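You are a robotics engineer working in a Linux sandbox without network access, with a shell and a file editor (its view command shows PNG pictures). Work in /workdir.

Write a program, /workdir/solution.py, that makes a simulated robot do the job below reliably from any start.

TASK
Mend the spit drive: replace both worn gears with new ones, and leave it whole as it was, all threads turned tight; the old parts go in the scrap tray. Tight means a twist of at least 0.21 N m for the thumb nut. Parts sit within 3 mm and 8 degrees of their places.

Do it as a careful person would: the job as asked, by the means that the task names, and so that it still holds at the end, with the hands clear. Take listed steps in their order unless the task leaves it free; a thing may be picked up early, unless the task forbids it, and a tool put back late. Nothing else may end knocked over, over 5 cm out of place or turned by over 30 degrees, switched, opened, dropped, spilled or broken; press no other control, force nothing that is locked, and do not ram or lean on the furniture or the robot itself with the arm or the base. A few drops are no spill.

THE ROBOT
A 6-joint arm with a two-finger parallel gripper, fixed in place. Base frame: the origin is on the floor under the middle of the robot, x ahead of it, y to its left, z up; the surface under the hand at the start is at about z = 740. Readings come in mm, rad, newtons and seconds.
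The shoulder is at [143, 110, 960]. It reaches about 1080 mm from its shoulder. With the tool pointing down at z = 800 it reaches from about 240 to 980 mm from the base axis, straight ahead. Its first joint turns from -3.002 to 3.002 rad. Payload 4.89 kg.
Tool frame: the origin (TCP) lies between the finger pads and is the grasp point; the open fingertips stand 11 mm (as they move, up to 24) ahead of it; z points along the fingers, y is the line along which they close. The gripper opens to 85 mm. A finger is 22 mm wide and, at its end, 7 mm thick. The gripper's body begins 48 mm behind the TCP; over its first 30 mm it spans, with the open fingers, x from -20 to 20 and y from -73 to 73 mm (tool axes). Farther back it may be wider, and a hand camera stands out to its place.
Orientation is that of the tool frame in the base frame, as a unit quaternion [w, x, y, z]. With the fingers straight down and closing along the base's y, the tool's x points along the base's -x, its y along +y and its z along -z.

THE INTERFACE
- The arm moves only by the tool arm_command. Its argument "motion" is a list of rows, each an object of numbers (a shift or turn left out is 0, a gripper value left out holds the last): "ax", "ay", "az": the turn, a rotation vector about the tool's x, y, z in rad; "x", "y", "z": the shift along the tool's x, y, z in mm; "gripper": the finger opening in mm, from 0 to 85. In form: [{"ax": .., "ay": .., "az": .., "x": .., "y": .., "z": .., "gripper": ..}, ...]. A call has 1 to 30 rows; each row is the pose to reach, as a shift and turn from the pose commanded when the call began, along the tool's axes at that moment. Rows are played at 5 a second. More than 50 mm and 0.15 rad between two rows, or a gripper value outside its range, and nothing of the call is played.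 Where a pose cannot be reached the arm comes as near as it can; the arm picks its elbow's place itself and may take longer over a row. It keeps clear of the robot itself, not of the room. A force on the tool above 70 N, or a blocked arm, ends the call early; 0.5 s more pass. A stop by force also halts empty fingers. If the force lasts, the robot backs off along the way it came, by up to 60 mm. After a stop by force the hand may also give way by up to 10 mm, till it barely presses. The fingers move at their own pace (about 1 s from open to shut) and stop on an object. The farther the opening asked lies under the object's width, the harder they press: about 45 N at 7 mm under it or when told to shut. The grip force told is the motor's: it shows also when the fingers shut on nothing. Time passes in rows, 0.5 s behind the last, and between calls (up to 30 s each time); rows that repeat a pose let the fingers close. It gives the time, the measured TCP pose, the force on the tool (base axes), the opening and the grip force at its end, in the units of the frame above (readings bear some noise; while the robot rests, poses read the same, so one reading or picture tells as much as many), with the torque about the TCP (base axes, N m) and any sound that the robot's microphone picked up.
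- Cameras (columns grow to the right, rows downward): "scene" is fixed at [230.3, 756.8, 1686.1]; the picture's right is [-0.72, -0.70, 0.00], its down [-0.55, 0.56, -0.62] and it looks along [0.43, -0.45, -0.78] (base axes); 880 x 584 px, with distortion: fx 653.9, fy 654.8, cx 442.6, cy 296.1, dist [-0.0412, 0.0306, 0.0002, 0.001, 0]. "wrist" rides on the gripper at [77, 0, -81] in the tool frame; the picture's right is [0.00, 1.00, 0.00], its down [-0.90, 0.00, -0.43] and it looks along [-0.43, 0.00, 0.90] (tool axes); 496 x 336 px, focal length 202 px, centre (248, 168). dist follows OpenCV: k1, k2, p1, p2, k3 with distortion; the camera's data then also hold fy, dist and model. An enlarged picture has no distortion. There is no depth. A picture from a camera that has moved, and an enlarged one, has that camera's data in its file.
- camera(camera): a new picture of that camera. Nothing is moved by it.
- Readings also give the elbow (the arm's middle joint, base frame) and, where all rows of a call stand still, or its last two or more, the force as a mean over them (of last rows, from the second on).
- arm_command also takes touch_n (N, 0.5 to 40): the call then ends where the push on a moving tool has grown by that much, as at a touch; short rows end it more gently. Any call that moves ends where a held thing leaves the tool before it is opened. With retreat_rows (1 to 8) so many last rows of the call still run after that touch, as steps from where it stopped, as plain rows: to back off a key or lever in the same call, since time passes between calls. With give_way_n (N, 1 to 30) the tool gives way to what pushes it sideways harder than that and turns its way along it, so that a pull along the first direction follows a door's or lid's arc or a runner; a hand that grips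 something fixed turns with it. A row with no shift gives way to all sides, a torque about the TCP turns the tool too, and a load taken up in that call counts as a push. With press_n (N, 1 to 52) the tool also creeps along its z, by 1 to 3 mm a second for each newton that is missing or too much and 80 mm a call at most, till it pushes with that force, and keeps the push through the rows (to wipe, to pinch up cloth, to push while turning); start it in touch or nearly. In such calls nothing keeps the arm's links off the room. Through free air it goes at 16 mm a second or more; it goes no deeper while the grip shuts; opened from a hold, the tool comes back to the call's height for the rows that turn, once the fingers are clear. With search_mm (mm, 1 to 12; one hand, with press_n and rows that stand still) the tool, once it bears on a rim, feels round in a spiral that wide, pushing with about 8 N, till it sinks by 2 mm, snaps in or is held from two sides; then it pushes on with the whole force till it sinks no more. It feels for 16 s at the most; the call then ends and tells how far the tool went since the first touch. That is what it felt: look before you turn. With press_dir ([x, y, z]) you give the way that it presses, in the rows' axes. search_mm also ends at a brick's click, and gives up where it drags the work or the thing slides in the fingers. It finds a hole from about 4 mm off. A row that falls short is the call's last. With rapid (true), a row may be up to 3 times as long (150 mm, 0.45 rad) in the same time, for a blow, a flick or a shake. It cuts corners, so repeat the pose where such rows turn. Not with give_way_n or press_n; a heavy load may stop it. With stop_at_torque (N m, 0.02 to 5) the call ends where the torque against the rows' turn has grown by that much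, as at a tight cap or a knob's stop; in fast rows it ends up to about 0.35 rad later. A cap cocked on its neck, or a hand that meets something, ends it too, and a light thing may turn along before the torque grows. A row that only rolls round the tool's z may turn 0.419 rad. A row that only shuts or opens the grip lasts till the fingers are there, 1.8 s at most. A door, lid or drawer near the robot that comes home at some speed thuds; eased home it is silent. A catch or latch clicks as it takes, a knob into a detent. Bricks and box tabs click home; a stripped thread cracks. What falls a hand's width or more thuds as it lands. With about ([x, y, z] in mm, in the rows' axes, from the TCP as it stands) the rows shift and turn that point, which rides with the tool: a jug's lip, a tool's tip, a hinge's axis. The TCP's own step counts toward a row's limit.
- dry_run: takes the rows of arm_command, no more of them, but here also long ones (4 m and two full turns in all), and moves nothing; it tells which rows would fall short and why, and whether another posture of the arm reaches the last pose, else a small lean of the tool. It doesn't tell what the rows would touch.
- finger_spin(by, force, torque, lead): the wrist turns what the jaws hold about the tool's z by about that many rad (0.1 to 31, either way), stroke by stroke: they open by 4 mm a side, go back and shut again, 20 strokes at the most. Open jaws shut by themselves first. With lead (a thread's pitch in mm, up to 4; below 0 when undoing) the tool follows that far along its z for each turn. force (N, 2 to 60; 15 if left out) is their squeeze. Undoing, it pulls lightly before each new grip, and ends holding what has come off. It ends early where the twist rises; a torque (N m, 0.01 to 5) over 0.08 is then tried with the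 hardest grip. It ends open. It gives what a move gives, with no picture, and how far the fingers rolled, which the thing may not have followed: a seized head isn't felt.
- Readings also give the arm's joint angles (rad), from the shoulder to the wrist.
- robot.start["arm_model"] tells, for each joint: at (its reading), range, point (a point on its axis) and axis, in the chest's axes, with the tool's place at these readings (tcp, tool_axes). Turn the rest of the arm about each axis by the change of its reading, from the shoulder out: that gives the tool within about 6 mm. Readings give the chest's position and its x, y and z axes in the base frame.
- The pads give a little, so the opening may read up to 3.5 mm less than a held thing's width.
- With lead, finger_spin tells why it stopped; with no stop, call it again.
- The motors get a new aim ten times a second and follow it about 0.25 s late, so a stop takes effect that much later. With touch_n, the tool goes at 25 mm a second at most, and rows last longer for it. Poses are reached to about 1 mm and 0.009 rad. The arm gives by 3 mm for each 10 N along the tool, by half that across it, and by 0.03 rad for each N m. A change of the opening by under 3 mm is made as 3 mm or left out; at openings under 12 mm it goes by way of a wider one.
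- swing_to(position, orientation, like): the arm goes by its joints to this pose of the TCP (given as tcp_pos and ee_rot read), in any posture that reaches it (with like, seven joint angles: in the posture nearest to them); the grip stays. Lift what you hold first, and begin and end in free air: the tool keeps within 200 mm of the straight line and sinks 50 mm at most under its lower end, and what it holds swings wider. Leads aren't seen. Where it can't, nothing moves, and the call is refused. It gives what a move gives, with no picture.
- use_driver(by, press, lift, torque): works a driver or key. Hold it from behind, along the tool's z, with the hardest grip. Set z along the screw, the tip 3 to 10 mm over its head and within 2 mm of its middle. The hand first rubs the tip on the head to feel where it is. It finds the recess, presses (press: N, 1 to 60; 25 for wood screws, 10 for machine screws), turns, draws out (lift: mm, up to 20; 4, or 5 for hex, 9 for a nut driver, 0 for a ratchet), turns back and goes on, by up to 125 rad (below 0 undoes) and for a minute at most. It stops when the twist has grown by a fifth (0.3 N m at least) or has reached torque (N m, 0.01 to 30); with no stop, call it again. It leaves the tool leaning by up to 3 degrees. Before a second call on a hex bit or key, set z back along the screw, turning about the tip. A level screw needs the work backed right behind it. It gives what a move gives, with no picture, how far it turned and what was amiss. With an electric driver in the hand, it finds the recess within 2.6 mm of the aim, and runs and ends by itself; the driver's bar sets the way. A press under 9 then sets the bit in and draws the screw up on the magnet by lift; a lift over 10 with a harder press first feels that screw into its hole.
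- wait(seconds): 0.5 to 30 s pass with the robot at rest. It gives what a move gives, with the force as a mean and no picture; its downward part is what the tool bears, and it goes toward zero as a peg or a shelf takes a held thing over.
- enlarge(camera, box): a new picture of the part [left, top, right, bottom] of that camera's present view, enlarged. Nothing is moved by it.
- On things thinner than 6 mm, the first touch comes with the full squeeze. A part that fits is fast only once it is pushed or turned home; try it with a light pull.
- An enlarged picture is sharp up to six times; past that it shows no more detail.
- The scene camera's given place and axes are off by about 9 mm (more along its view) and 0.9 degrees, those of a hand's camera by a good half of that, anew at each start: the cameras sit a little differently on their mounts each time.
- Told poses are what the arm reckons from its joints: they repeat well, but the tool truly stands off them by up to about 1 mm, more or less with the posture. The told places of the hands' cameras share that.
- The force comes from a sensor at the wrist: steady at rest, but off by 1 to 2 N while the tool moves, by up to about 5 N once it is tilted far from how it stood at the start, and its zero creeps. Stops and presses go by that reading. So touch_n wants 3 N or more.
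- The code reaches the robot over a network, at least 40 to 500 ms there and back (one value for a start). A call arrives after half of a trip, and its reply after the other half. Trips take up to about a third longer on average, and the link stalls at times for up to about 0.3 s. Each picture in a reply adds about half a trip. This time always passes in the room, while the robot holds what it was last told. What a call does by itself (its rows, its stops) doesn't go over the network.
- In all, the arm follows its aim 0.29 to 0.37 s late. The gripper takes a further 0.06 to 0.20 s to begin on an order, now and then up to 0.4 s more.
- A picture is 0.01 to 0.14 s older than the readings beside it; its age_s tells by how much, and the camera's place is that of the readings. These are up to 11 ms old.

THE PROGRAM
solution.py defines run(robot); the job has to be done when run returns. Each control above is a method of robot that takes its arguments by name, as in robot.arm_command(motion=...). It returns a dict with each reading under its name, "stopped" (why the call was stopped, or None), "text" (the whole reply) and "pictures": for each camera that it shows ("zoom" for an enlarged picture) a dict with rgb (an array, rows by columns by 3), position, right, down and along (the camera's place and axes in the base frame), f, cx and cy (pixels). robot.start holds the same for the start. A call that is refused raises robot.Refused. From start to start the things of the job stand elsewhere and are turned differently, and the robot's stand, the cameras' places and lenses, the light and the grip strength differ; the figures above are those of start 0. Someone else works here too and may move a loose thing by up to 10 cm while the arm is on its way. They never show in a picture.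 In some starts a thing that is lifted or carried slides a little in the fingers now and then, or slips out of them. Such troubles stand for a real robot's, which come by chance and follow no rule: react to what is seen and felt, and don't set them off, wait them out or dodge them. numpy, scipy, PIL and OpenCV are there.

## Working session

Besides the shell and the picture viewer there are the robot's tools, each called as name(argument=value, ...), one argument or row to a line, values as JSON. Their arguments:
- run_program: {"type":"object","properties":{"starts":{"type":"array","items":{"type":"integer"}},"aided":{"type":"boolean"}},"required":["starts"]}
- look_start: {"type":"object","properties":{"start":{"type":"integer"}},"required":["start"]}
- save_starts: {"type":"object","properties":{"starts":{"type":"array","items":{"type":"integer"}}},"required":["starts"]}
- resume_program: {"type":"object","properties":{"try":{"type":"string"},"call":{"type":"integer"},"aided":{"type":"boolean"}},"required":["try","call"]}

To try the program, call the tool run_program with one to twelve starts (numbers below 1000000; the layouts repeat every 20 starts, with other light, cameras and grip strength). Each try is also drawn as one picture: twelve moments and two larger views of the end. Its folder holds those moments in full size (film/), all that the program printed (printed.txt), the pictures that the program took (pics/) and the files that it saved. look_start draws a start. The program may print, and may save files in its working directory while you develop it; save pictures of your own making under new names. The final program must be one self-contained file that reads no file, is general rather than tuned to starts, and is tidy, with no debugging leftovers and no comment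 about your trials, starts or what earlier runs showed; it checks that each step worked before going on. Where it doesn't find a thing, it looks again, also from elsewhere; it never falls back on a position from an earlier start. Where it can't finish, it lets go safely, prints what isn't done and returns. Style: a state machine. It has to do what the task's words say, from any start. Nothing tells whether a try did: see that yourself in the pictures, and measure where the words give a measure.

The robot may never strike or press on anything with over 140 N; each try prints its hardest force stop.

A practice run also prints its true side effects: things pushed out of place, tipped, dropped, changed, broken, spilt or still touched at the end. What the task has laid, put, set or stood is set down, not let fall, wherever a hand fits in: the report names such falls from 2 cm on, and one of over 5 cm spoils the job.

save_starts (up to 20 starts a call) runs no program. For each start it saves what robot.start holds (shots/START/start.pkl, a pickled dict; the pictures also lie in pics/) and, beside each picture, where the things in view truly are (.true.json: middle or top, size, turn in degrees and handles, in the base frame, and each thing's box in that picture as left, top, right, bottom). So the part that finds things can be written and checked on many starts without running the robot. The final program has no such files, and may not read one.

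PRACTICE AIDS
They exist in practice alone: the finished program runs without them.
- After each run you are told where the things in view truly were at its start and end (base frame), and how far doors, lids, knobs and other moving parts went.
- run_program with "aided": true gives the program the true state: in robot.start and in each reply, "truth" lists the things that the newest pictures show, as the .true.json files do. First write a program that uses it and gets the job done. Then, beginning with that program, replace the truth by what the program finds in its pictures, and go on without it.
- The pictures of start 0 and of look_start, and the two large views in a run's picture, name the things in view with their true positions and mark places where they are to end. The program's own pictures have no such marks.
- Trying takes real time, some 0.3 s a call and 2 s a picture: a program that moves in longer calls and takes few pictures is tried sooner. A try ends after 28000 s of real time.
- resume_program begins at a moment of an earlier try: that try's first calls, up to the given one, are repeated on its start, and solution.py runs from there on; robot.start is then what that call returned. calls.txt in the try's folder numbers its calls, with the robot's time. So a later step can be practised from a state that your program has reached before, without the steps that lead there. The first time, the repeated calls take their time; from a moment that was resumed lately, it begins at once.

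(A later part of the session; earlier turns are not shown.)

```bash
cd /workdir; cat src/a_geo.py src/b_parts.py
```

```text
"""Mend the spit drive: open it, swap both worn idler gears for new ones, close it again.

Lengths are in mm and angles in degrees unless a name says otherwise. Parts are found by
fitting edge models to the pictures; the job itself is the state machine in class Job.
"""
import itertools
from dataclasses import dataclass, field
from enum import Enum

import cv2
import numpy as np
from scipy.optimize import least_squares
from scipy.spatial.transform import Rotation


class Setback(Exception):
    """A step did not work; its state is begun afresh."""


# ---------------------------------------------------------------------------- geometry

class Pose:
    """A rigid placement: origin p and rotation matrix R."""

    def __init__(self, p=(0, 0, 0), R=np.eye(3)):
        self.p, self.R = np.array(p, float), np.array(R, float)

    def __call__(self, points):
        return np.asarray(points, float) @ self.R.T + self.p

    def __matmul__(self, other):
        return Pose(self(other.p), self.R @ other.R)

    def inverse(self):
        return Pose(-self.R.T @ self.p, self.R.T)

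    def shifted(self, x=0, y=0, z=0):
        return Pose(self.p + (x, y, z), self.R)

    def at_height(self, z):
        return Pose((*self.p[:2], z), self.R)

    def nudged(self, step):
        """Shifted by step[:3] and turned about its origin by the rotation vector step[3:]."""
        return Pose(self.p + step[:3], Rotation.from_rotvec(step[3:]).as_matrix() @ self.R)

    def level(self):
        return at(*self.p, yaw=self.yaw)

    @property
    def yaw(self):
        return heading(self.R[:, 0])

    @property
    def tilt(self):
        return np.degrees(np.arccos(np.clip(self.R[2, 2], -1, 1)))


def at(x=0, y=0, z=0, yaw=0, pitch=0, roll=0):
    return Pose((x, y, z), Rotation.from_euler("ZYX", (yaw, pitch, roll), degrees=True).as_matrix())


def heading(vector):
    return np.degrees(np.arctan2(vector[1], vector[0]))


def wrap(angle, period=360):
    return (angle + period / 2) % period - period / 2


def apart(a, b):
    """Level distance between two poses."""
    return np.linalg.norm(a.p[:2] - b.p[:2])


def unit(vectors):
    return vectors / np.maximum(np.linalg.norm(vectors, axis=-1, keepdims=True), 1e-9)


def ring(radius, corners=24, x=0, y=0, phase=0):
    angles = np.radians(phase + np.arange(corners) * 360 / corners)
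    return np.column_stack([x + radius * np.cos(angles), y + radius * np.sin(angles)])


def rectangle(length, width, x=0, y=0):
    return np.array([(1, 1), (-1, 1), (-1, -1), (1, -1)]) * (length / 2, width / 2) + (x, y)


def lifted(polygon, z):
    return np.column_stack([polygon, np.full(len(polygon), float(z))])


class Solid:
    """A convex body, kept as the half-spaces normals . x <= offsets."""

    def __init__(self, normals, offsets):
        self.normals, self.offsets = normals, offsets

    def placed(self, pose):
        normals = self.normals @ pose.R.T
        return Solid(normals, self.offsets + normals @ pose.p)

    def distance(self, points):
        return (points @ self.normals.T - self.offsets).max(axis=-1)

    def hides(self, points, eye, skin=0.25):
        """For each point, whether the body lies between it and the eye."""
        depth = self.offsets - skin - points @ self.normals.T
        rate = (eye - points) @ self.normals.T
        share = depth / np.where(np.abs(rate) < 1e-9, 1e-9, rate)
        enter = np.where(rate < 0, share, 0).max(axis=1)
        leave = np.where(rate >= 0, share, 1).min(axis=1)
        return np.maximum(enter, 0) < np.minimum(leave, 1)


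def prism(polygon, bottom, top):
    """The upright body over a convex, anticlockwise polygon."""
    sides = unit(np.roll(polygon, -1, axis=0) - polygon)[:, ::-1] * (1, -1)
    normals = np.vstack([lifted(sides, 0), (0, 0, 1), (0, 0, -1)])
    return Solid(normals, np.r_[(sides * polygon).sum(axis=1), top, -bottom])


def clearance(points, solids):
    return min((solid.distance(points).min() for solid in solids), default=np.inf)


def outline(polygon, z, pieces=1, closed=True):
    """Samples (point, direction) along a level polygon, so many to a side."""
    corners = lifted(polygon, z)
    starts, ends = (corners, np.roll(corners, -1, axis=0)) if closed else (corners[:-1], corners[1:])
    shares = (np.arange(pieces) + 0.5) / pieces
    return np.vstack([np.hstack([starts + s * (ends - starts), unit(ends - starts)]) for s in shares])


def circle(radius, z, count=24, x=0, y=0):
    return outline(ring(radius / np.cos(np.pi / count), count, x, y), z)


def moved(samples, pose):
    return np.hstack([pose(samples[:, :3]), samples[:, 3:] @ pose.R.T])


# ---------------------------------------------------------------------------- the parts

TABLE = 740                 # height of the table top, until it has been felt

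# Places in the drive's frame: origin on the table under its middle, x toward the crank.
SPITS = (63, -21, -105)
PINS = (21, -63)
STUDS = (154, -154)
CRANK_SHAFT = 105
RIB = 21
GEAR_SEAT, COVER_SEAT, NUT_SEAT, THREAD_START, CRANK_SEAT = 8, 34, 37, 44, 48
PITCH = 1.15                # of the studs' thread
TRAY_FLOOR = 4
CRANK_REST = 16             # set down, the crank tips onto the end of its arm by this much


@dataclass
class Model:
    """What a thing looks like and how it is held, in a frame at the middle of its foot."""
    edges: np.ndarray           # samples (point, direction) of its edges
    probes: list                # (colour, points) that show on it
    solids: list                # its bulk
    period: float = 360         # the turn after which it looks the same
    grip: tuple = (0, 0, 0)     # where the fingertips end when they hold it
    width: float = 0            # what the fingers read when they hold it
    round: bool = False         # whether it can be gripped from any side
    middle: np.ndarray = field(init=False)
    radius: float = field(init=False)
    surface: np.ndarray = field(init=False)     # points all over it
    surround: np.ndarray = field(init=False)    # points just outside it

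    def __post_init__(self):
        points = self.edges[:, :3]
        self.middle = (points.min(axis=0) + points.max(axis=0)) / 2
        self.radius = np.linalg.norm((points - self.middle)[:, :2], axis=1).max()
        points = points[::max(1, len(points) // 60)]
        self.surface = np.vstack([points, points * (1, 1, 0)])
        ways = lifted(ring(1, 16), 0)
        extremes = self.edges[(self.edges[:, :3] @ ways.T).argmax(axis=0), :3]
        self.surround = extremes + ways * (8 + self.radius / 10)


def toothed(teeth, root, z):
    """Edge samples round a gear's teeth at one height."""
    flank = np.array([(root, 1.9), (root + 3.75, 1.86), (root + 6.35, 0.7)])
    next_root = at(yaw=360 / teeth)((root, -1.9, 0))[:2]
    tooth = outline(np.vstack([flank * (1, -1), flank[::-1], next_root]), z, closed=False)
    return np.vstack([moved(tooth, at(yaw=k * 360 / teeth)) for k in range(teeth)])


def idler_model(colour):
    tooth = prism(np.array([(10, -1.9), (18, -1.9), (20.6, -0.7), (20.6, 0.7), (18, 1.9), (10, 1.9)]), -1, 10)
    return Model(np.vstack([toothed(12, 14.25, 10), toothed(12, 14.25, 0), circle(8, 24), circle(4.2, 24, 16)]),
                 [(colour, lifted(np.vstack([ring(12, 12), ring(17, 12)]), 10))],
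                 [prism(ring(8, 12), 9, 24), prism(ring(14.25, 12), -1, 10)]
                 + [tooth.placed(at(yaw=30 * k)) for k in range(12)],
                 period=30, grip=(0, 0, 12.6), width=15.4, round=True)


def spit_model():
    return Model(np.vstack([toothed(16, 20.25, 10), circle(7.5, 45)]), [("brass", lifted(ring(16, 12), 10))],
                 [prism(ring(9, 12), 9, 43.5)], period=22.5, grip=(0, 0, 34), width=17.5, round=True)


def nut_model():
    rim = ring(15.05, 12)
    return Model(np.vstack([outline(rim, 16, 3), outline(rim, 5, 2), circle(4.3, 16, 16)]),
                 [("black", lifted(ring(10, 12), 16))], [prism(rim, 4, 16)],
                 period=30, grip=(0, 0, 3), width=28.8, round=True)


def crank_model():
    arm = [outline(np.array([(x, -15), (x, -37)]), 16.5, 6, closed=False) for x in (6.6, -6.6)]
    return Model(np.vstack([circle(11, 18), circle(11.9, 17), circle(6, 53, y=-48), circle(8.9, 50, y=-48)] + arm),
                 [("grey", np.vstack([lifted(ring(6, 8), 18), [(0, y, 16.5) for y in (-16, -20, -24)]]))],
                 [prism(ring(11.9, 12), 0, 17), prism(ring(8.9, 12, y=-48), 16, 50),
                  prism(rectangle(13, 50, y=-32), 12, 16)],
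                 grip=(0, 0, 2.6), width=24)


def plate_edges(z):
    sides = outline(rectangle(340, 80.2), z, 40)
    ends = np.abs(sides[:, 4]) > 0.5
    return np.vstack([sides[~ends], sides[ends][::3], outline(rectangle(8.3, 41.4, RIB), z + 22.3, 4)])


def plate_probes(z):
    spots = [(x, y) for x in range(-150, 151, 25) for y in (-30, 30) if y > 0 or 0 < x < 80]
    return "red", lifted(np.array(spots), z)


def cover_model():
    holes = [circle(10, 3, 16, x) for x in SPITS + (CRANK_SHAFT,)] + [circle(5, 3, 12, x) for x in STUDS]
    return Model(np.vstack([plate_edges(3)] + holes), [plate_probes(3)],
                 [prism(rectangle(10, 43, RIB), 3, 25), prism(rectangle(340, 80), 0, 3)],
                 grip=(RIB, 0, 5), width=10)


def drive_model():
    """The closed drive."""
    tops = [circle(7.5, 53, 16, x) for x in SPITS] + [outline(rectangle(6.5, 6.5, x), 53, 3) for x in SPITS]
    nuts = [outline(ring(15.05, 12, x), 53, 2) for x in STUDS]
    return Model(np.vstack([plate_edges(37)] + tops + nuts),
                 [plate_probes(37), ("brass", lifted(np.vstack([ring(5.8, 4, x) for x in SPITS]), 53)),
                  ("black", lifted(np.vstack([ring(9, 4, x) for x in STUDS]), 53))],
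                 [prism(ring(15, 12, x), 37, 52.5) for x in STUDS] + [prism(rectangle(26, 70, 111, -22), 48, 101)])


def shaft_model():
    """The bare top of the crank gear, in the frame that the crank has on it."""
    return Model(np.vstack([circle(4, 10), circle(7.5, 0)]), [], [prism(ring(5, 12), 0, 9)], period=1)


def tray_model():
    rims = np.vstack([outline(rectangle(130.5, 100.5), 28, 20), outline(rectangle(126, 96), 29, 10)])
    straight = (np.abs(rims[:, 0]) < 56) | (np.abs(rims[:, 1]) < 41)
    floor = np.array([(x, y) for x in range(-48, 49, 16) for y in (-30, 30)] + [(0, 0)])
    return Model(rims[straight], [("grey", lifted(floor, 15))], [], period=180)


def leaflet_model():
    """The instruction card, which leans back toward y."""
    face = at(z=132.3, roll=63)
    paper = np.array([(x, y) for x in range(-200, 201, 50) for y in (-138, -46, 46, 138)])
    return Model(moved(outline(rectangle(421, 297), 0, 24), face), [("grey", face(lifted(paper, 0)))], [])


NEW_GEAR, WORN_GEAR, SPIT_GEAR = idler_model("white"), idler_model("brown"), spit_model()
NUT, CRANK, COVER, DRIVE = nut_model(), crank_model(), cover_model(), drive_model()
SHAFT, TRAY, LEAFLET = shaft_model(), tray_model(), leaflet_model()

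# The room that the larger things take up.
DRIVE_BULK = [prism(rectangle(340, 80), 0, 37), prism(rectangle(320, 22), 0, 60), prism(rectangle(390, 24), 0, 7)]
GEAR_BULK = [prism(ring(21.5, 12), 0, 10), prism(ring(8.5, 8), 0, 24)]
TRAY_BULK = [prism(rectangle(131, 101), 0, 30)]
LEAFLET_BULK = [prism(np.array([(-68, 0), (128, 0), (73, 268), (66, 268)]), -211, 211).placed(at(yaw=90, roll=90))]


@dataclass(eq=False)
class Part:
    """A loose thing and what is known of it."""
    name: str
    model: Model
    pose: Pose
    seat: Pose = None       # its place in the drive
    grip: Pose = None       # its pose in the tool frame, while it is held
    off: bool = False       # whether it has been taken off the drive
    aside: bool = False     # whether it has been laid aside
    lost: bool = False      # whether it has fallen and has to be looked for
    done: bool = False      # whether it is where it has to end
```

```bash
cd /workdir; cat src/c_view.py
```

```text
# ---------------------------------------------------------------------------- vision

FLAT = (30, 30, 0, 0, 0, 30)       # how far a fit may move x, y, z and turn about them
UPRIGHT = (30, 30, 30, 0, 0, 30)
FREE = (10, 10, 10, 10, 10, 20)


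@dataclass
class Sighting:
    pose: Pose
    fit: float      # share of the edges in view that the picture bears out
    shown: float    # share of the model's edges that are in view

    def good(self, fit=0.6, shown=0.3):
        return self.fit >= fit and self.shown >= shown


def sample(image, pixels):
    """The image at pixels (..., 2), zero outside."""
    flat = pixels.reshape(-1, 2).astype(np.float32)
    grid = np.zeros((-(-len(flat) // 1024) * 1024, 2), np.float32)
    grid[:len(flat)] = flat
    values = cv2.remap(image, grid.reshape(-1, 1024, 2), None, cv2.INTER_LINEAR)
    return values.reshape(len(grid), -1)[:len(flat)].reshape(pixels.shape[:-1] + image.shape[2:])


def told_pose(picture):
    axes = np.column_stack([picture["right"], picture["down"], picture["along"]])
    return Pose(picture["position"], Rotation.from_matrix(axes).as_matrix())


class View:
    """A picture with its camera. mount corrects the camera's told pose, in its own axes."""

    def __init__(self, picture, mount=Pose(), wood=None, blinds=()):
        self.told = told_pose(picture)
        self.camera = self.told @ mount
        self.focal = np.array([picture["f"], picture.get("fy", picture["f"])])
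        self.centre = np.array([picture["cx"], picture["cy"]]) - 0.5
        self.dist = np.asarray(picture.get("dist", np.zeros(5)), float)
        self.size = np.array(picture["rgb"].shape[1::-1])
        self.blinds = list(blinds)      # bodies that are known to block the view
        self.tool = None                # where the hand was, if the camera rides on it
        image = cv2.GaussianBlur(picture["rgb"].astype(np.float32), (0, 0), 0.7)
        self.slope_x = cv2.Sobel(image, cv2.CV_32F, 1, 0, scale=1 / 8)
        self.slope_y = cv2.Sobel(image, cv2.CV_32F, 0, 1, scale=1 / 8)
        red, green, blue = np.log(image + 4).transpose(2, 0, 1)
        self.tones = np.dstack([red - blue, red + blue - 2 * green, np.log(image.mean(axis=2) + 4)])
        self.wood = self.usual_wood() if wood is None else wood
        self.colours = self.sort_colours()

    def usual_wood(self):
        """Warmth and hue of the table top, the largest brown thing in the picture."""
        warmth, hue, light = self.tones.reshape(-1, 3).T
        brown = (warmth > 0.33) & (warmth < 1.1) & (np.abs(hue) < 0.25) & (light > 4.2)
        return np.array([np.median(warmth[brown]), np.median(hue[brown])]) if brown.any() else np.array([0.55, 0])

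    def sort_colours(self):
        warmth, hue, light = self.tones.transpose(2, 0, 1)
        warmth, hue = warmth - self.wood[0], hue - self.wood[1]
        wood = (np.abs(warmth) < 0.22) & (np.abs(hue) < 0.16) & (light > 3.9)
        light = light - (np.median(light[wood]) if wood.mean() > 0.05 else 4.8)
        grey = (warmth < -0.22) & (np.abs(hue) < 0.3)
        masks = {"wood": wood, "grey": grey, "white": grey & (light > -0.2), "red": hue > 0.28,
                 "black": (light < -0.3) & (warmth < -0.1) & (hue < 0.4),
                 "brass": (hue < -0.22) & (warmth > 0),
                 "brown": (warmth > -0.25) & (warmth < 0.45) & (np.abs(hue - 0.05) < 0.25) & (light < 0.1)}
        return {name: mask.astype(np.float32) for name, mask in masks.items()}

    def project(self, points, camera=None):
        local = (camera or self.camera).inverse()(points)
        flat = local[..., :2] / np.maximum(local[..., 2:], 1)
        if self.dist.any():
            k1, k2, p1, p2, k3 = self.dist[:5]
            x, y = np.moveaxis(np.clip(flat, -1.5, 1.5), -1, 0)
            r2 = x * x + y * y
            bend = 1 + r2 * (k1 + r2 * (k2 + r2 * k3))
            flat = np.stack([x * bend + 2 * p1 * x * y + p2 * (r2 + 2 * x * x),
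                             y * bend + 2 * p2 * x * y + p1 * (r2 + 2 * y * y)], axis=-1)
        return flat * self.focal + self.centre

    def grain(self, point):
        """Pixels to the millimetre at a point."""
        return self.focal[0] / max(self.camera.inverse()(point)[2], 1)

    def shows(self, points, margin=3):
        pixels = self.project(points)
        shown = ((pixels > margin) & (pixels < self.size - 1 - margin)).all(axis=1)
        for solid in self.blinds:
            shown &= ~solid.hides(points, self.camera.p)
        return shown

    def has(self, colour, points):
        return sample(self.colours[colour], self.project(points))

    def match(self, model, pose, reach):
        """Pairs the model's visible edge samples with picture edges at most reach pixels off.

        Gives the samples' points, the edges' normals, the pixels found and the number in view.
        """
        visible = self.shows(pose(model.edges[:, :3]))
        eye = pose.inverse()(self.camera.p)
        for solid in model.solids:
            visible &= ~solid.hides(model.edges[:, :3], eye)
        edges = model.edges[visible]
        if not len(edges):
            return np.zeros((0, 3)), np.zeros((0, 2)), np.zeros((0, 2)), 0
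        pixels = self.project(pose(edges[:, :3]))
        along = unit(self.project(pose(edges[:, :3] + 0.1 * edges[:, 3:])) - pixels)
        normals = along[:, ::-1] * (1, -1)
        steps = np.arange(-np.ceil(reach) - 1, np.ceil(reach) + 2)
        probes = pixels[:, None] + steps[:, None] * normals[:, None]
        slopes = np.stack([sample(self.slope_x, probes), sample(self.slope_y, probes)], axis=-1)
        across = np.linalg.norm(np.einsum("nscd,nd->nsc", slopes, normals), axis=-1)
        lengthwise = np.linalg.norm(np.einsum("nscd,nd->nsc", slopes, along), axis=-1)
        before, middle, after = across[:, :-2], across[:, 1:-1], across[:, 2:]
        peak = (middle >= before) & (middle > after) & (middle > 4) & (middle > 1.5 * lengthwise[:, 1:-1])
        worth = peak * middle / (middle + 15) * np.exp(-(steps[1:-1] / reach) ** 2)
        best = (np.arange(len(edges)), worth.argmax(axis=1))
        bend = np.minimum((before - 2 * middle + after)[best], -1e-6)
        offsets = steps[1:-1][best[1]] + 0.5 * (before - after)[best] / bend
        hit = worth[best] > 0
        return edges[hit, :3], normals[hit], (pixels + offsets[:, None] * normals)[hit], len(edges)

    def edge_directions(self, blur):
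        """Per pixel, the doubled direction of the edges nearby; shorter where they are faint or mixed."""
        xx, yy, xy = (cv2.GaussianBlur((a * b).sum(axis=2), (0, 0), blur) for a, b in
                      ((self.slope_x,) * 2, (self.slope_y,) * 2, (self.slope_x, self.slope_y)))
        return np.dstack([yy - xx, -2 * xy]) / (xx + yy + 40)[..., None]

    def colour_agreement(self, model, pose, shifts):
        """How well the model's colours show on it, and its main colour does not show round it."""
        if not model.probes:
            return np.ones(len(shifts))
        on = np.mean([self.has(colour, shifts[:, None] + pose(points)).mean(axis=1) for colour, points in model.probes], axis=0)
        return on - 0.6 * self.has(model.probes[0][0], shifts[:, None] + pose(model.surround)).mean(axis=1)

    def search(self, model, around, span, step, swing=180, keep=3):
        """The likeliest poses on a level grid about a pose, turned by up to swing either way."""
        ticks = np.arange(-np.ceil(span / step), np.ceil(span / step) + 1) * step
        shifts = lifted(np.stack(np.meshgrid(ticks, ticks), axis=-1).reshape(-1, 2), 0)
        shifts = shifts[np.linalg.norm(shifts, axis=1) <= span + step]
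        if model.probes:
            colour, points = model.probes[0]
            core = around(lifted(ring(9, 6), points[:, 2].mean()))
            shifts = shifts[self.has(colour, shifts[:, None] + core).mean(axis=1) > 0.15]
        if not len(shifts):
            return []
        directions = self.edge_directions(max(0.8, 0.45 * step * self.grain(around.p)))
        edges = model.edges[np.random.default_rng(0).permutation(len(model.edges))[:140]]
        swing, notch = min(swing, model.period / 2), np.degrees(1.2 * step / model.radius)
        found = []
        for turn in np.linspace(-swing, swing, 1 + 2 * int(np.ceil(swing / notch))):
            pose = Pose(around.p, at(yaw=turn).R @ around.R)
            agreement = self.colour_agreement(model, pose, shifts)
            likely = np.argsort(-agreement)[:800]
            likely = likely[agreement[likely] > 0.25]
            if not len(likely):
                continue
            points = shifts[likely, None] + pose(edges[:, :3])
            pixels = self.project(points)
            u, v = np.moveaxis(unit(self.project(points + 0.1 * edges[:, 3:] @ pose.R.T) - pixels), -1, 0)
            seen = sample(directions, pixels)
            scores = (seen[..., 0] * (u * u - v * v) + seen[..., 1] * 2 * u * v).mean(axis=1) + agreement[likely]
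            found += [(scores[i], pose, shifts[likely[i]]) for i in np.argsort(-scores)[:40 * keep]]
        best = []
        for _, pose, shift in sorted(found, key=lambda entry: -entry[0]):
            if all(np.linalg.norm(pose.p + shift - other.p) > max(2.5 * step, min(0.2 * span, model.radius)) for other in best):
                best.append(pose.shifted(*shift))
            if len(best) == keep:
                break
        return best

    def colour_shares(self, model, pose):
        """For each of the model's colours, the share of its places in view that show it."""
        shares = [self.has(colour, pose(points))[self.shows(pose(points))] for colour, points in model.probes]
        return [share.mean() for share in shares if len(share)] or [1]


def refine(views, model, start, freedom=FLAT, reach=2.0):
    """Fits the model's pose to the edges in the views, from a start up to reach mm off."""
    give = np.r_[freedom[:3], np.radians(freedom[3:])]
    free = np.flatnonzero(give)
    total = np.zeros(6)
    for scale in (1, 1, 0.6, 0.6, 0.35, 0.2, 0.2):
        pose = start.nudged(total)
        rows, errors = [np.diag(1 / give[free])], [-total[free] / give[free]]
        for view in views:
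            pixel_reach = max(2.0, scale * reach * view.grain(pose.p))
            points, normals, found, _ = view.match(model, pose, pixel_reach)
            error = ((found - view.project(pose(points))) * normals).sum(axis=1)
            weight = 0.7 / np.sqrt(1 + (error / (0.35 * pixel_reach)) ** 2) ** 2
            slopes = [((view.project(start.nudged(total + 1e-3 * np.eye(6)[k])(points))
                        - view.project(pose(points))) * normals).sum(axis=1) / 1e-3 for k in free]
            rows.append(np.column_stack(slopes) * weight[:, None])
            errors.append(error * weight)
        total[free] += np.linalg.lstsq(np.vstack(rows), np.concatenate(errors), rcond=None)[0]
    pose = start.nudged(total)
    borne_out = in_view = 0
    for view in views:
        slack = max(0.9, 0.3 * view.grain(pose.p))
        points, normals, found, count = view.match(model, pose, 2 * slack)
        borne_out += (np.abs(((found - view.project(pose(points))) * normals).sum(axis=1)) < slack).sum()
        in_view += count
    return Sighting(pose, borne_out / max(in_view, 1), in_view / len(model.edges) / len(views))


def sightings(view, model, around, span, step, swing=180, freedom=FLAT, keep=3):
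    """Fitted poses of the model within span of a pose, with its colours in place; the best first."""
    fitted, fine = [], min(step, 1 + model.radius / 60)
    for pose in view.search(model, around, span, step, swing, keep):
        if step > 1.5 * fine:
            pose, = view.search(model, pose, 1.5 * step, fine, np.degrees(2 * step / model.radius), 1) or [pose]
        fitted.append(refine([view], model, pose, freedom, 1.5 * fine))
    return sorted((seen for seen in fitted if view.colour_shares(model, seen.pose)[0] > 0.55), key=lambda seen: -seen.fit)


def fit_drive(view, around, span, depths):
    """The best fit of the closed drive near a pose, tried at several depths for a camera that is not yet calibrated."""
    ray = unit(view.camera.p - around.p)
    starts = [pose for depth in depths for pose in view.search(DRIVE, around.shifted(*depth * ray), span, 2.5, 3, keep=2)]
    return max((refine([view], DRIVE, pose, (20, 20, 20, 2, 2, 3), 3) for pose in starts),
               key=lambda seen: seen.fit, default=Sighting(around, 0, 0))


def sight_drive(view, around, span):
    """The closed drive in a picture from afar, told from its reverse by the shafts' places; or None."""
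    for pose in view.search(DRIVE, around, span, 6):
        ways = [fit_drive(view, pose @ at(yaw=turn), 14, range(-20, 21, 10)) for turn in (0, 180)]
        best = max(ways, key=lambda way: way.fit + np.mean(view.colour_shares(DRIVE, way.pose)))
        if best.good(0.55, 0.4) and np.mean(view.colour_shares(DRIVE, best.pose)) > 0.6:
            return best.pose
    return None


def calibrate(views, drive):
    """The wrist camera's mount and the drive's pose that best explain the views; the height is given."""
    fits = [fit_drive(view, drive, 22, range(-16, 17, 4)) for view in views]
    if not all(seen.good(0.5, 0.15) for seen in fits):
        raise Setback("the drive does not show in a close picture")
    poses = [seen.pose for seen in fits]

    def unpack(values):
        return Pose().nudged(values[:6]), drive.nudged(np.r_[values[6:8], 0, 0, 0, values[8]])

    def errors(values):
        mount, pose = unpack(values)
        return np.concatenate([((found - view.project(pose(points), view.told @ mount)) * normals).sum(axis=1)
                               for view, (points, normals, found, _) in zip(views, matches)])

    values = np.zeros(9)
    for _ in range(3):
        matches = [view.match(DRIVE, pose, 2.5) for view, pose in zip(views, poses)]
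        values = least_squares(errors, values, loss="soft_l1", f_scale=0.4, x_scale=[1] * 3 + [0.005] * 3 + [1, 1, 0.005]).x
        mount, pose = unpack(values)
        poses = [pose] * len(views)
        for view in views:
            view.camera = view.told @ mount
    if np.median(np.abs(errors(values))) > 0.7:
        raise Setback("the pictures of the drive do not agree")
    return mount, pose
```

```bash
cd /workdir; cat src/d_arm.py
```

```text
# ---------------------------------------------------------------------------- the arm

DOWN = Pose(R=np.diag([-1.0, 1.0, -1.0]))
CAMERA_SEAT = at(77, 0, -81, pitch=-25.5) @ at(yaw=90)      # the wrist camera in the tool frame
WRIST_PICTURE = np.array([496, 336])


def hand_at(point, yaw, lean=0):
    """The tool pointing down, its camera trailing on the heading yaw, its fingers tipped ahead by lean."""
    return at(*point, yaw=yaw, pitch=-lean) @ DOWN


def hand_yaw(tool):
    return (tool @ DOWN).yaw


def fingertip(opening):
    """How far the fingertips stand ahead of the TCP."""
    return np.interp(opening, (16, 30, 45, 85), (24.6, 23.8, 21.9, 11.1))


def finger_boxes(opening):
    """Boxes (low corner, high corner) round the fingers and their links, in the tool frame."""
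    tip, half = fingertip(opening), opening / 2
    boxes = [((-11.5, half - 0.3, tip - 38), (11.5, half + 8, tip)),
             ((-11.5, half + 5, tip - 45), (11.5, half + 15, tip - 13)),
             ((-19, half + 2, -38), (19, half / 2 + 42, tip - 36)),
             ((-20, half / 2 + 8, -80), (20, 73, -38))]
    return boxes + [((low[0], -high[1], low[2]), (high[0], -low[1], high[2])) for low, high in boxes]


def finger_solids(tool, opening):
    return [prism(rectangle(*np.subtract(high, low)[:2], *np.add(high, low)[:2] / 2), low[2], high[2]).placed(tool)
            for low, high in finger_boxes(opening)]


def hand_points(opening):
    """Points all over the fingers, the camera and the wrist, in the tool frame."""
    points = [lifted(ring(44, 10), z) for z in range(-260, -79, 45)]
    for low, high in finger_boxes(opening) + [((45, -25, -125), (105, 25, -58))]:
        ticks = [np.linspace(a, b, 2 + int((b - a) / 16)) for a, b in zip(low, high)]
        points.append(np.array(list(itertools.product(*ticks))))
    return np.vstack(points)


class Arm:
    """The robot's moves and readings. It keeps track of the commanded pose, which rows start from."""

    def __init__(self, robot):
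        self.robot = robot
        self.facing = 0         # the heading about which the hand turns to either side
        self.read(robot.start)
        self.aim = self.tool
        points = np.array(robot.start["arm_model"]["point"]) + robot.start["chest position"]
        sideways = np.array(robot.start["arm_model"]["axis"][1])
        upper, fore = (np.linalg.norm(np.cross(link, sideways)) for link in np.diff(points[2:5], axis=0))
        tcp = np.array(robot.start["arm_model"]["tcp"]) + robot.start["chest position"]
        self.shoulder, self.span = points[0], upper + fore
        self.offset = (points[5] - points[0]) @ sideways
        self.wrist = np.linalg.norm(np.cross(points[6] - points[5], robot.start["arm_model"]["axis"][6]))
        self.hand = np.linalg.norm(np.cross(tcp - points[5], robot.start["arm_model"]["axis"][5]))

    def read(self, reply):
        self.tool = Pose(reply["tcp_pos"], Rotation.from_quat(np.roll(reply["ee_rot"], -1)).as_matrix())
        self.width, self.text, self.stopped = reply["grip_width"], reply["text"], reply["stopped"]
        self.swing, self.push = np.degrees(reply["joint angles"][0]), reply["wrist_force"][2]

    def spare_reach(self, tool):
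        """By how much the arm could stretch farther than this pose needs."""
        knuckle = tool((0, 0, -self.hand)) - self.shoulder
        out = np.sqrt(max(knuckle[:2] @ knuckle[:2] - self.offset ** 2, 1))
        plane = at(yaw=heading(knuckle) - np.degrees(np.arctan2(self.offset, out))).R
        link = unit(np.cross(tool.R[:, 2], plane[:, 1]))
        return self.span - np.linalg.norm(plane @ (out, 0, knuckle[2]) - self.wrist * link)

    def turn_range(self):
        """The headings that the hand may take: within its last joint's range, the camera off the far side."""
        swing = self.facing + wrap(self.swing - self.facing)
        return max(self.facing - 112.5, swing - 165), min(self.facing + 112.5, swing + 165)

    def between(self, start, end, step):
        """Poses from start to end, the hand turning by way of the side that it faces."""
        angles = np.array([Rotation.from_matrix((pose @ DOWN).R).as_euler("ZYX", degrees=True) for pose in (start, end)])
        angles[:, 0] = self.facing + wrap(angles[:, 0] - self.facing)
        turn = angles[1] - angles[0]
        count = int(np.ceil(max(np.linalg.norm(end.p - start.p) / step, np.linalg.norm(turn) / 7.5, 1)))
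        return [at(*start.p + k / count * (end.p - start.p), *angles[0] + k / count * turn) @ DOWN
                for k in range(1, count + 1)]

    def play(self, rows, end, **options):
        """Sends rows that end at a pose; tells whether they ran through."""
        start = self.aim
        self.read(self.robot.arm_command(motion=rows, **options))
        self.aim = self.tool if self.stopped or "out of reach" in self.text else end
        if "out of reach" in self.text:
            raise Setback("a pose was out of reach")
        if not self.stopped:
            return True
        if "by as much as was asked" in self.stopped:
            way = unit(end.p - start.p)
            self.aim = Pose(start.p + way * ((self.tool.p - start.p) @ way), start.R)
        elif "torque" not in self.stopped:
            raise Setback("the held part slipped out" if "left the tool" in self.stopped else "the arm was blocked")
        return False

    def follow(self, poses, opening=None, **options):
        for first in range(0, len(poses), 22):
            batch, rows = poses[first:first + 22], []
            for pose in batch:
                shift = self.aim.inverse() @ pose
                values = np.r_[shift.p, Rotation.from_matrix(shift.R).as_rotvec()]
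                rows.append(dict(zip(("x", "y", "z", "ax", "ay", "az"), values.tolist())))
                if opening is not None:
                    rows[-1]["gripper"] = float(opening)
            if not self.play(rows, batch[-1], **options):
                return False
        return True

    def move(self, *targets, step=40, opening=None):
        """Goes through free air by way of the targets, and trims the tracked pose by the reading."""
        poses = []
        for start, end in zip((self.aim,) + targets, targets):
            poses += self.between(start, end, step) + [end]
        self.follow(poses, opening)
        error = np.r_[self.tool.p - self.aim.p, Rotation.from_matrix(self.tool.R @ self.aim.R.T).as_rotvec()]
        self.aim = self.aim.nudged(error * (0.8 if np.linalg.norm(error[:3]) > 1.5 else 0.3))

    def feel(self, target, force, slow=0, creep=1.5):
        """Goes straight to the target, creeping over the last stretch; tells whether it met something."""
        way = target.p - self.aim.p
        near = target.shifted(*-unit(way) * min(slow, np.linalg.norm(way)))
        poses = self.between(self.aim, near, 5) + (self.between(near, target, creep) if slow else [])
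        return not self.follow(poses, touch_n=force)

    def grip(self, opening):
        self.play([{"gripper": float(opening)}], self.aim)

    def roll_rows(self, angle, sink, step=23):
        count = int(np.ceil(max(abs(angle) / step, abs(sink) / 0.55, 1)))
        return [{"az": float(np.radians(angle) * k / count), "z": float(sink * k / count)} for k in range(1, count + 1)]

    def roll(self, angle, sink=0, step=23, **options):
        """Turns the tool clockwise about its axis while it sinks; tells whether it ran through."""
        return self.play(self.roll_rows(angle, sink, step), self.aim @ at(z=sink, yaw=angle), **options)

    def regrip(self, yaw, height, opening):
        """Opens the upright hand, rolls it to a heading and height, and shuts it again."""
        angle = wrap(hand_yaw(self.aim) - self.facing) - wrap(yaw - self.facing)
        sink = self.aim.p[2] - height
        rows = self.roll_rows(angle, sink)
        rows = [{"gripper": float(opening)}] + rows + [rows[-1], dict(rows[-1], gripper=0.0)]
        self.play(rows, self.aim @ at(z=sink, yaw=angle))

    def tighten(self, torque):
        """Turns what is between the fingers clockwise; tells whether the twist rose to the torque."""
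        self.read(self.robot.finger_spin(by=1.2, force=25, torque=torque, lead=PITCH))
        self.aim = self.tool
        return "rose to the torque" in self.text


class Eyes:
    """The two cameras, with what has been learnt of their mounts and colours."""

    def __init__(self, robot, arm):
        self.robot, self.arm = robot, arm
        self.mounts = {"wrist": Pose(), "scene": Pose()}
        self.woods = {"wrist": None, "scene": None}
        self.slack = None       # how far the arm's readings lie off the told place of its camera

    def scene(self):
        picture = self.robot.camera(camera="scene")["pictures"]["scene"]
        return View(picture, self.mounts["scene"], self.woods["scene"], finger_solids(self.arm.tool, self.arm.width))

    def wrist(self, point=None, radius=None):
        """A picture from the hand: the whole view, or enlarged to a radius about a point."""
        box = None if point is None else self.box(point, radius)
        if box is None:
            picture = self.robot.camera(camera="wrist")["pictures"]["wrist"]
        else:
            picture = self.robot.enlarge(camera="wrist", box=box)["pictures"]["zoom"]
        tool = told_pose(picture) @ CAMERA_SEAT.inverse()
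        slack = self.arm.tool.p - tool.p
        self.slack = slack if self.slack is None else self.slack + 0.2 * (slack - self.slack)
        tool = tool.shifted(*self.slack)
        view = View(dict(picture, position=picture["position"] + self.slack), self.mounts["wrist"],
                    self.woods["wrist"], finger_solids(tool, self.arm.width))
        view.tool = tool
        return view

    def box(self, point, radius):
        lens = self.robot.start["pictures"]["wrist"]
        local = (self.arm.tool @ CAMERA_SEAT @ self.mounts["wrist"]).inverse()(point)
        half = WRIST_PICTURE / 2 * max(lens["f"] * radius / max(local[2], 1) / (WRIST_PICTURE[1] / 2), 1 / 6)
        if half[1] > 0.45 * WRIST_PICTURE[1]:
            return None
        middle = np.clip(local[:2] / local[2] * lens["f"] + (lens["cx"], lens["cy"]), half, WRIST_PICTURE - half)
        return [int(round(edge)) for edge in np.r_[middle - half, middle + half]]
```

```bash
cd /workdir; sed -n 1,330p src/e_job.py
```

```text
# ---------------------------------------------------------------------------- the job

class State(Enum):
    FIND_DRIVE = "find the drive"
    MEASURE_DRIVE = "measure the drive"
    TAKE_STOCK = "find the new gears and the tray"
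    PULL_CRANK = "pull the crank"
    UNDO_NUT = "undo the thumb nuts"
    LIFT_COVER = "lift the cover"
    SCRAP_GEAR = "put the worn gears in the tray"
    FIT_GEAR = "fit the new gears"
    FIT_COVER = "put the cover back"
    FIT_NUT = "tighten the thumb nuts"
    FIT_CRANK = "push the crank home"
    CHECK = "check the work"
    DONE = "done"


TRIES = 6               # setbacks that one state may meet before the job is given up
TIGHT = 0.45            # N m for the thumb nuts, well over the 0.21 that they need
HOVER = 45              # how far above its grip the hand looks at a part
PLAY = 14               # how much wider than a part the fingers open
LOOKOUTS = ((-230, -150), (170, -150), (-30, -270), (-400, -80), (350, -80), (-80, -30))


class Job:
    def __init__(self, robot):
        self.robot = robot
        self.arm = Arm(robot)
        self.eyes = Eyes(robot, self.arm)
        self.table = TABLE
        self.drive = None       # the drive's frame
        self.front = None       # the same place, with the robot toward -y
        self.views = []         # pictures of the table as it was found
        self.leaflet = self.tray = self.crank = self.cover = self.held = None
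        self.nuts, self.worn, self.new = [], [], []
        self.blocked = []       # places on the table that turned out not to be free

    def run(self):
        state, setbacks = State.FIND_DRIVE, 0
        while state is not State.DONE:
            try:
                state, setbacks = getattr(self, state.name.lower())(), 0
            except (Setback, self.robot.Refused) as why:
                print(f"Setback while trying to {state.value}: {why}")
                self.recover()
                setbacks += 1
                if setbacks >= TRIES:
                    break
        self.stand_back()
        undone = [part.name for part in self.parts() if not part.done]
        print("The spit drive is mended." if state is State.DONE else
              f"Not done: could not {state.value}. Not in its final place: {', '.join(undone) or 'everything'}.")

    # ------------------------------------------------------------------ states

    def find_drive(self):
        ahead = at(*self.arm.shoulder[:2], self.table) @ at(450)
        for bearing in (None, -40, 0, 40):
            if bearing is not None:
                self.arm.move(hand_at((at(*self.arm.shoulder[:2], yaw=bearing))((450, 0, self.table + 340)), bearing))
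            self.views = [self.eyes.scene()]
            drive = sight_drive(self.views[0], ahead, 1000) or sight_drive(self.eyes.wrist(), ahead, 1000)
            if drive:
                self.set_drive(drive.at_height(self.table))
                return State.MEASURE_DRIVE
        raise Setback("no picture shows it")

    def measure_drive(self):
        """Calibrates both cameras on the drive, and the table's height by a touch on the cover."""
        overviews = [self.overview(*place) for place in LOOKOUTS[:2]]
        self.eyes.woods["wrist"] = overviews[0].wood
        drive = sight_drive(overviews[1], self.drive, 60) or sight_drive(overviews[0], self.drive, 60)
        if drive is None:
            raise Setback("the hand's camera does not show it")
        self.set_drive(drive.at_height(self.table))
        scene, close = self.eyes.scene(), []
        for turn in (80, -80, 0):
            self.arm.move(hand_at(self.drive((SPITS[1], 0, 140)), self.arm.facing + turn))
            close.append(self.eyes.wrist(self.drive((SPITS[1], 0, 45)), 95))
        touch = hand_at(self.drive((PINS[1], 0, NUT_SEAT + fingertip(0))), self.arm.facing)
        self.arm.move(touch.shifted(z=60), touch.shifted(z=14), opening=0)
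        if not self.arm.feel(touch.shifted(z=-12), 4, slow=26):
            raise Setback("the fingers did not meet the cover")
        self.table += self.arm.tool.p[2] - touch.p[2]
        self.arm.move(touch.shifted(z=90))
        self.eyes.mounts["wrist"], drive = calibrate(close + overviews, self.drive.at_height(self.table))
        self.set_drive(drive)
        self.align_scene(self.views + [scene])
        self.views += [scene] + overviews
        return State.TAKE_STOCK

    def take_stock(self):
        for place in LOOKOUTS[2:] + (None,):
            self.leaflet = self.leaflet or self.sight_leaflet()
            gears, trays = self.on_table(self.views, NEW_GEAR, 3, 0.5), self.on_table(self.views, TRAY, 5, 0.55)
            if place is None or (len(gears) >= 2 and trays and self.leaflet):
                break
            self.views += [self.overview(*place), self.eyes.scene()]
        if len(gears) < 2 or not trays:
            raise Setback("they do not all show in the pictures")

        def fitted(name, model, x, z, yaw=0):
            return Part(name, model, self.drive @ at(x, 0, z, yaw), seat=self.drive @ at(x, 0, z, yaw))

        self.tray = Part("tray", TRAY, trays[0])
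        self.new = [Part("new gear", NEW_GEAR, pose, off=True) for pose in gears[:2]]
        self.new.sort(key=lambda gear: apart(gear.pose, self.drive))
        self.worn = [fitted("worn gear", WORN_GEAR, x, GEAR_SEAT, 15) for x in PINS]
        self.nuts = [fitted("thumb nut", NUT, x, NUT_SEAT) for x in STUDS]
        self.cover = fitted("cover", COVER, 0, COVER_SEAT)
        self.crank = fitted("crank", CRANK, CRANK_SHAFT, CRANK_SEAT)
        for view in self.views:
            seen = sightings(view, CRANK, self.crank.pose, 3, 1.5, keep=1)
            if view.tool and seen and seen[0].good(0.4):
                self.crank.pose = self.crank.seat = at(*self.crank.seat.p, seen[0].pose.yaw)
        return State.PULL_CRANK

    def pull_crank(self):
        crank = self.crank
        self.locate(crank)
        if self.over_drive(crank):
            if not crank.off:
                crank.seat = at(*crank.seat.p, crank.pose.yaw)
            self.grasp(crank)
            crank.off = True
            self.arm.follow(self.arm.between(self.arm.aim, self.arm.aim.shifted(z=45), 6))
            self.confirm_hold(crank)
            self.park(crank)
        return State.UNDO_NUT

    def undo_nut(self):
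        nut = next(nut for nut in self.nuts if not nut.aside)
        self.locate(nut)
        if self.over_drive(nut):
            if not nut.off:
                nut.seat = nut.pose
            self.unscrew(nut)
            self.lift(nut, 28)
            self.park(nut)
        nut.aside = True
        return State.LIFT_COVER if all(nut.aside for nut in self.nuts) else State.UNDO_NUT

    def lift_cover(self):
        self.locate(self.cover)
        if self.over_drive(self.cover):
            self.grasp(self.cover)
            self.lift(self.cover, 40)
            self.park(self.cover)
        return State.SCRAP_GEAR

    def scrap_gear(self):
        gear = next(gear for gear in self.worn if not gear.done)
        self.locate(gear)
        if not self.in_tray(gear):
            square = None
            if not gear.off:
                gear.seat = gear.pose
                square = self.arm.facing + wrap(gear.pose.yaw - self.drive.yaw - 15, 30) - 7.5
            self.grasp(gear, square)
            self.lift(gear, 66 if self.over_drive(gear) else 30)
            self.put_in_tray(gear)
        gear.done = True
        if all(gear.done for gear in self.new):
            return State.CHECK
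        return State.FIT_GEAR

    def fit_gear(self):
        gear, pin = next((new, worn.seat) for new, worn in zip(self.new, self.worn) if not new.done)
        gear.seat = pin
        phase = self.meshing_phase(pin)
        self.locate(gear)
        if not self.seated(gear):
            self.fetch(gear)
            self.insert(gear, at(*pin.p, phase), 58, force=12)
            self.let_go(gear)
            self.confirm_seated(gear)
        gear.done = True
        return State.FIT_COVER if all(gear.done for gear in self.new) else State.SCRAP_GEAR

    def fit_cover(self):
        cover = self.cover
        self.locate(cover)
        if not self.seated(cover):
            self.fetch(cover)
            self.insert(cover, cover.seat, 40, force=12)
            self.let_go(cover)
            self.confirm_seated(cover)
        cover.done = True
        return State.FIT_NUT

    def fit_nut(self):
        nut = next(nut for nut in self.nuts if not nut.done)
        self.locate(nut)
        if apart(nut.pose, nut.seat) > 2:
            self.fetch(nut)
            self.insert(nut, nut.seat.shifted(z=THREAD_START - NUT_SEAT), 28, force=8)
            nut.pose, self.held = nut.seat, None
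        self.screw_on(nut)
        self.confirm_seated(nut)
        nut.done = True
        return State.FIT_CRANK if all(nut.done for nut in self.nuts) else State.FIT_NUT

    def fit_crank(self):
        crank = self.crank
        self.locate(crank)
        if apart(crank.pose, crank.seat) > 8:
            self.fetch(crank)
            self.insert(crank, crank.seat, 30, force=12, short=4)
            self.let_go(crank)
        self.press_home(crank)
        self.confirm_seated(crank)
        crank.done = True
        return State.CHECK

    def check(self):
        self.sight_tray()
        for gear in self.worn:
            gear.done = self.in_tray(gear) and self.inspect(gear, 20)
        return State.DONE if all(gear.done for gear in self.worn) else State.SCRAP_GEAR

    # ------------------------------------------------------------------ what is where

    def set_drive(self, drive):
        self.drive = drive
        behind = drive.inverse()(self.arm.shoulder)[1] > 0
        self.front = drive @ at(yaw=180 * behind)
        self.arm.facing = wrap(self.front.yaw + 90)

    def parts(self):
        return [part for part in [self.crank, self.cover] + self.nuts + self.worn + self.new if part]

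    def obstacles(self, but=None):
        solids = [solid.placed(self.drive) for solid in DRIVE_BULK]
        solids += [solid.placed(self.leaflet) for solid in LEAFLET_BULK if self.leaflet]
        solids += [solid.placed(self.tray.pose) for solid in TRAY_BULK if self.tray]
        for part in self.parts():
            if part is not but and part is not self.held and not part.lost:
                bulk = GEAR_BULK if part in self.new + self.worn else part.model.solids
                solids += [solid.placed(part.pose) for solid in bulk]
        return solids

    def over_drive(self, part):
        x, y, z = self.drive.inverse()(part.pose.p)
        return abs(x) < 180 and abs(y) < 50 and z > 4

    def in_tray(self, part):
        x, y, z = self.tray.pose.inverse()(part.pose.p)
        return abs(x) < 50 and abs(y) < 35 and z < 20

    def seated(self, part):
        return apart(part.pose, part.seat) < 2.5 and abs(part.pose.p[2] - part.seat.p[2]) < 1.8 and part.pose.tilt < 5

    # ------------------------------------------------------------------ looking

    def overview(self, x, y):
        tool = self.within_reach(hand_at(self.front((x, y, 285)), self.arm.facing))
        height = max(self.arm.aim.p[2], tool.p[2])
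        self.arm.move(self.arm.aim.at_height(height), tool, opening=85)
        return self.eyes.wrist()

    def within_reach(self, tool):
        """The pose, drawn toward the robot until the arm reaches it with ease."""
        while self.arm.spare_reach(tool) < 15:
            tool = tool.shifted(*10 * unit(self.arm.shoulder - tool.p)[:2])
        return tool

    def align_scene(self, views):
        """Corrects the scene camera's pose so that it sees the drive where it is."""
        seen = next(filter(None, (sight_drive(view, self.drive, 60) for view in views)), self.drive)
        self.eyes.mounts["scene"] = views[0].told.inverse() @ self.drive @ seen.inverse() @ views[0].told
        self.eyes.woods["scene"] = views[0].wood
        for view in views:
            view.camera = view.told @ self.eyes.mounts["scene"]

    def sight_leaflet(self):
        starts = [seen.pose.at_height(self.table) for view in self.views[-3:]
                  for seen in sightings(view, LEAFLET, self.front @ at(y=220), 350, 10, 25, UPRIGHT, keep=2)]
        best = max((refine(self.views, LEAFLET, pose, FLAT, 8) for pose in starts), key=lambda seen: seen.fit, default=None)
        return best.pose if best and best.good(0.3, 0.2) else None

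    def on_table(self, views, model, step, fit, around=None, span=620):
        """The poses in which the views show such a thing standing on the table, the surest first."""
        found = []
        for view in views:
            for seen in sightings(view, model, around or self.front, span, step, keep=4):
                amid_wood = view.has("wood", seen.pose(model.surround)).mean()
                if seen.good(fit, 0.5) and amid_wood > 0.25 and self.arm.spare_reach(hand_at(seen.pose.p, 0)) > -250:
                    found.append((seen.fit * seen.shown + 0.3 * amid_wood + 0.3 * bool(view.tool), seen.pose))
        poses = []
        for _, pose in sorted(found, key=lambda entry: -entry[0]):
            if all(apart(pose, other) > 1.5 * model.radius for other in poses):
                poses.append(pose)
        return poses

    def inspect(self, part, span=12, freedom=None):
        """Takes a close picture of a part from where the hand is; tells whether it shows there."""
        model = part.model
        view = self.eyes.wrist(part.pose(model.middle), 1.15 * model.radius + span)
        freedom = freedom or ((30, 30, 1, 4, 4, 30) if model is CRANK else FLAT)
        seen = sightings(view, model, part.pose, span, 1 + model.radius / 60, 6 if model is COVER else 25, freedom, keep=2)
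        if not seen or not seen[0].good(0.45):
            return False
        part.pose = seen[0].pose
        return True

    def locate(self, part):
        """Brings the open hand over a part and measures its pose, hunting for it if need be."""
        for attempt in range(5):
            if part.lost:
                self.hunt(part, far=attempt > 2)
            self.travel(self.plan_grip(part).shifted(z=HOVER), part.model.width + PLAY)
            before = part.pose
            part.lost = not self.inspect(part, freedom=FREE if part.lost else None)
            if not part.lost and apart(before, part.pose) < 8:
                return
        raise Setback(f"the {part.name} does not stay in view")

    def hunt(self, part, far):
        """Looks for a part round its last place, then all over the table."""
        twins = [other for other in self.parts() if other is not part and other.model is part.model and not other.lost]
        for place in ((None,) + LOOKOUTS)[far:]:
            if place is None:
                self.travel(self.within_reach(hand_at(part.pose.at_height(self.table + 190).p, self.arm.facing)), 85)
                views, span = [self.eyes.wrist()], 170
            else:
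                self.travel(self.within_reach(hand_at(self.front((*place, 285)), self.arm.facing)), 85)
                views, span = [self.eyes.wrist(), self.eyes.scene()], 500
            poses = self.on_table(views, part.model, 3, 0.5, self.resting(part, part.pose), span)
```

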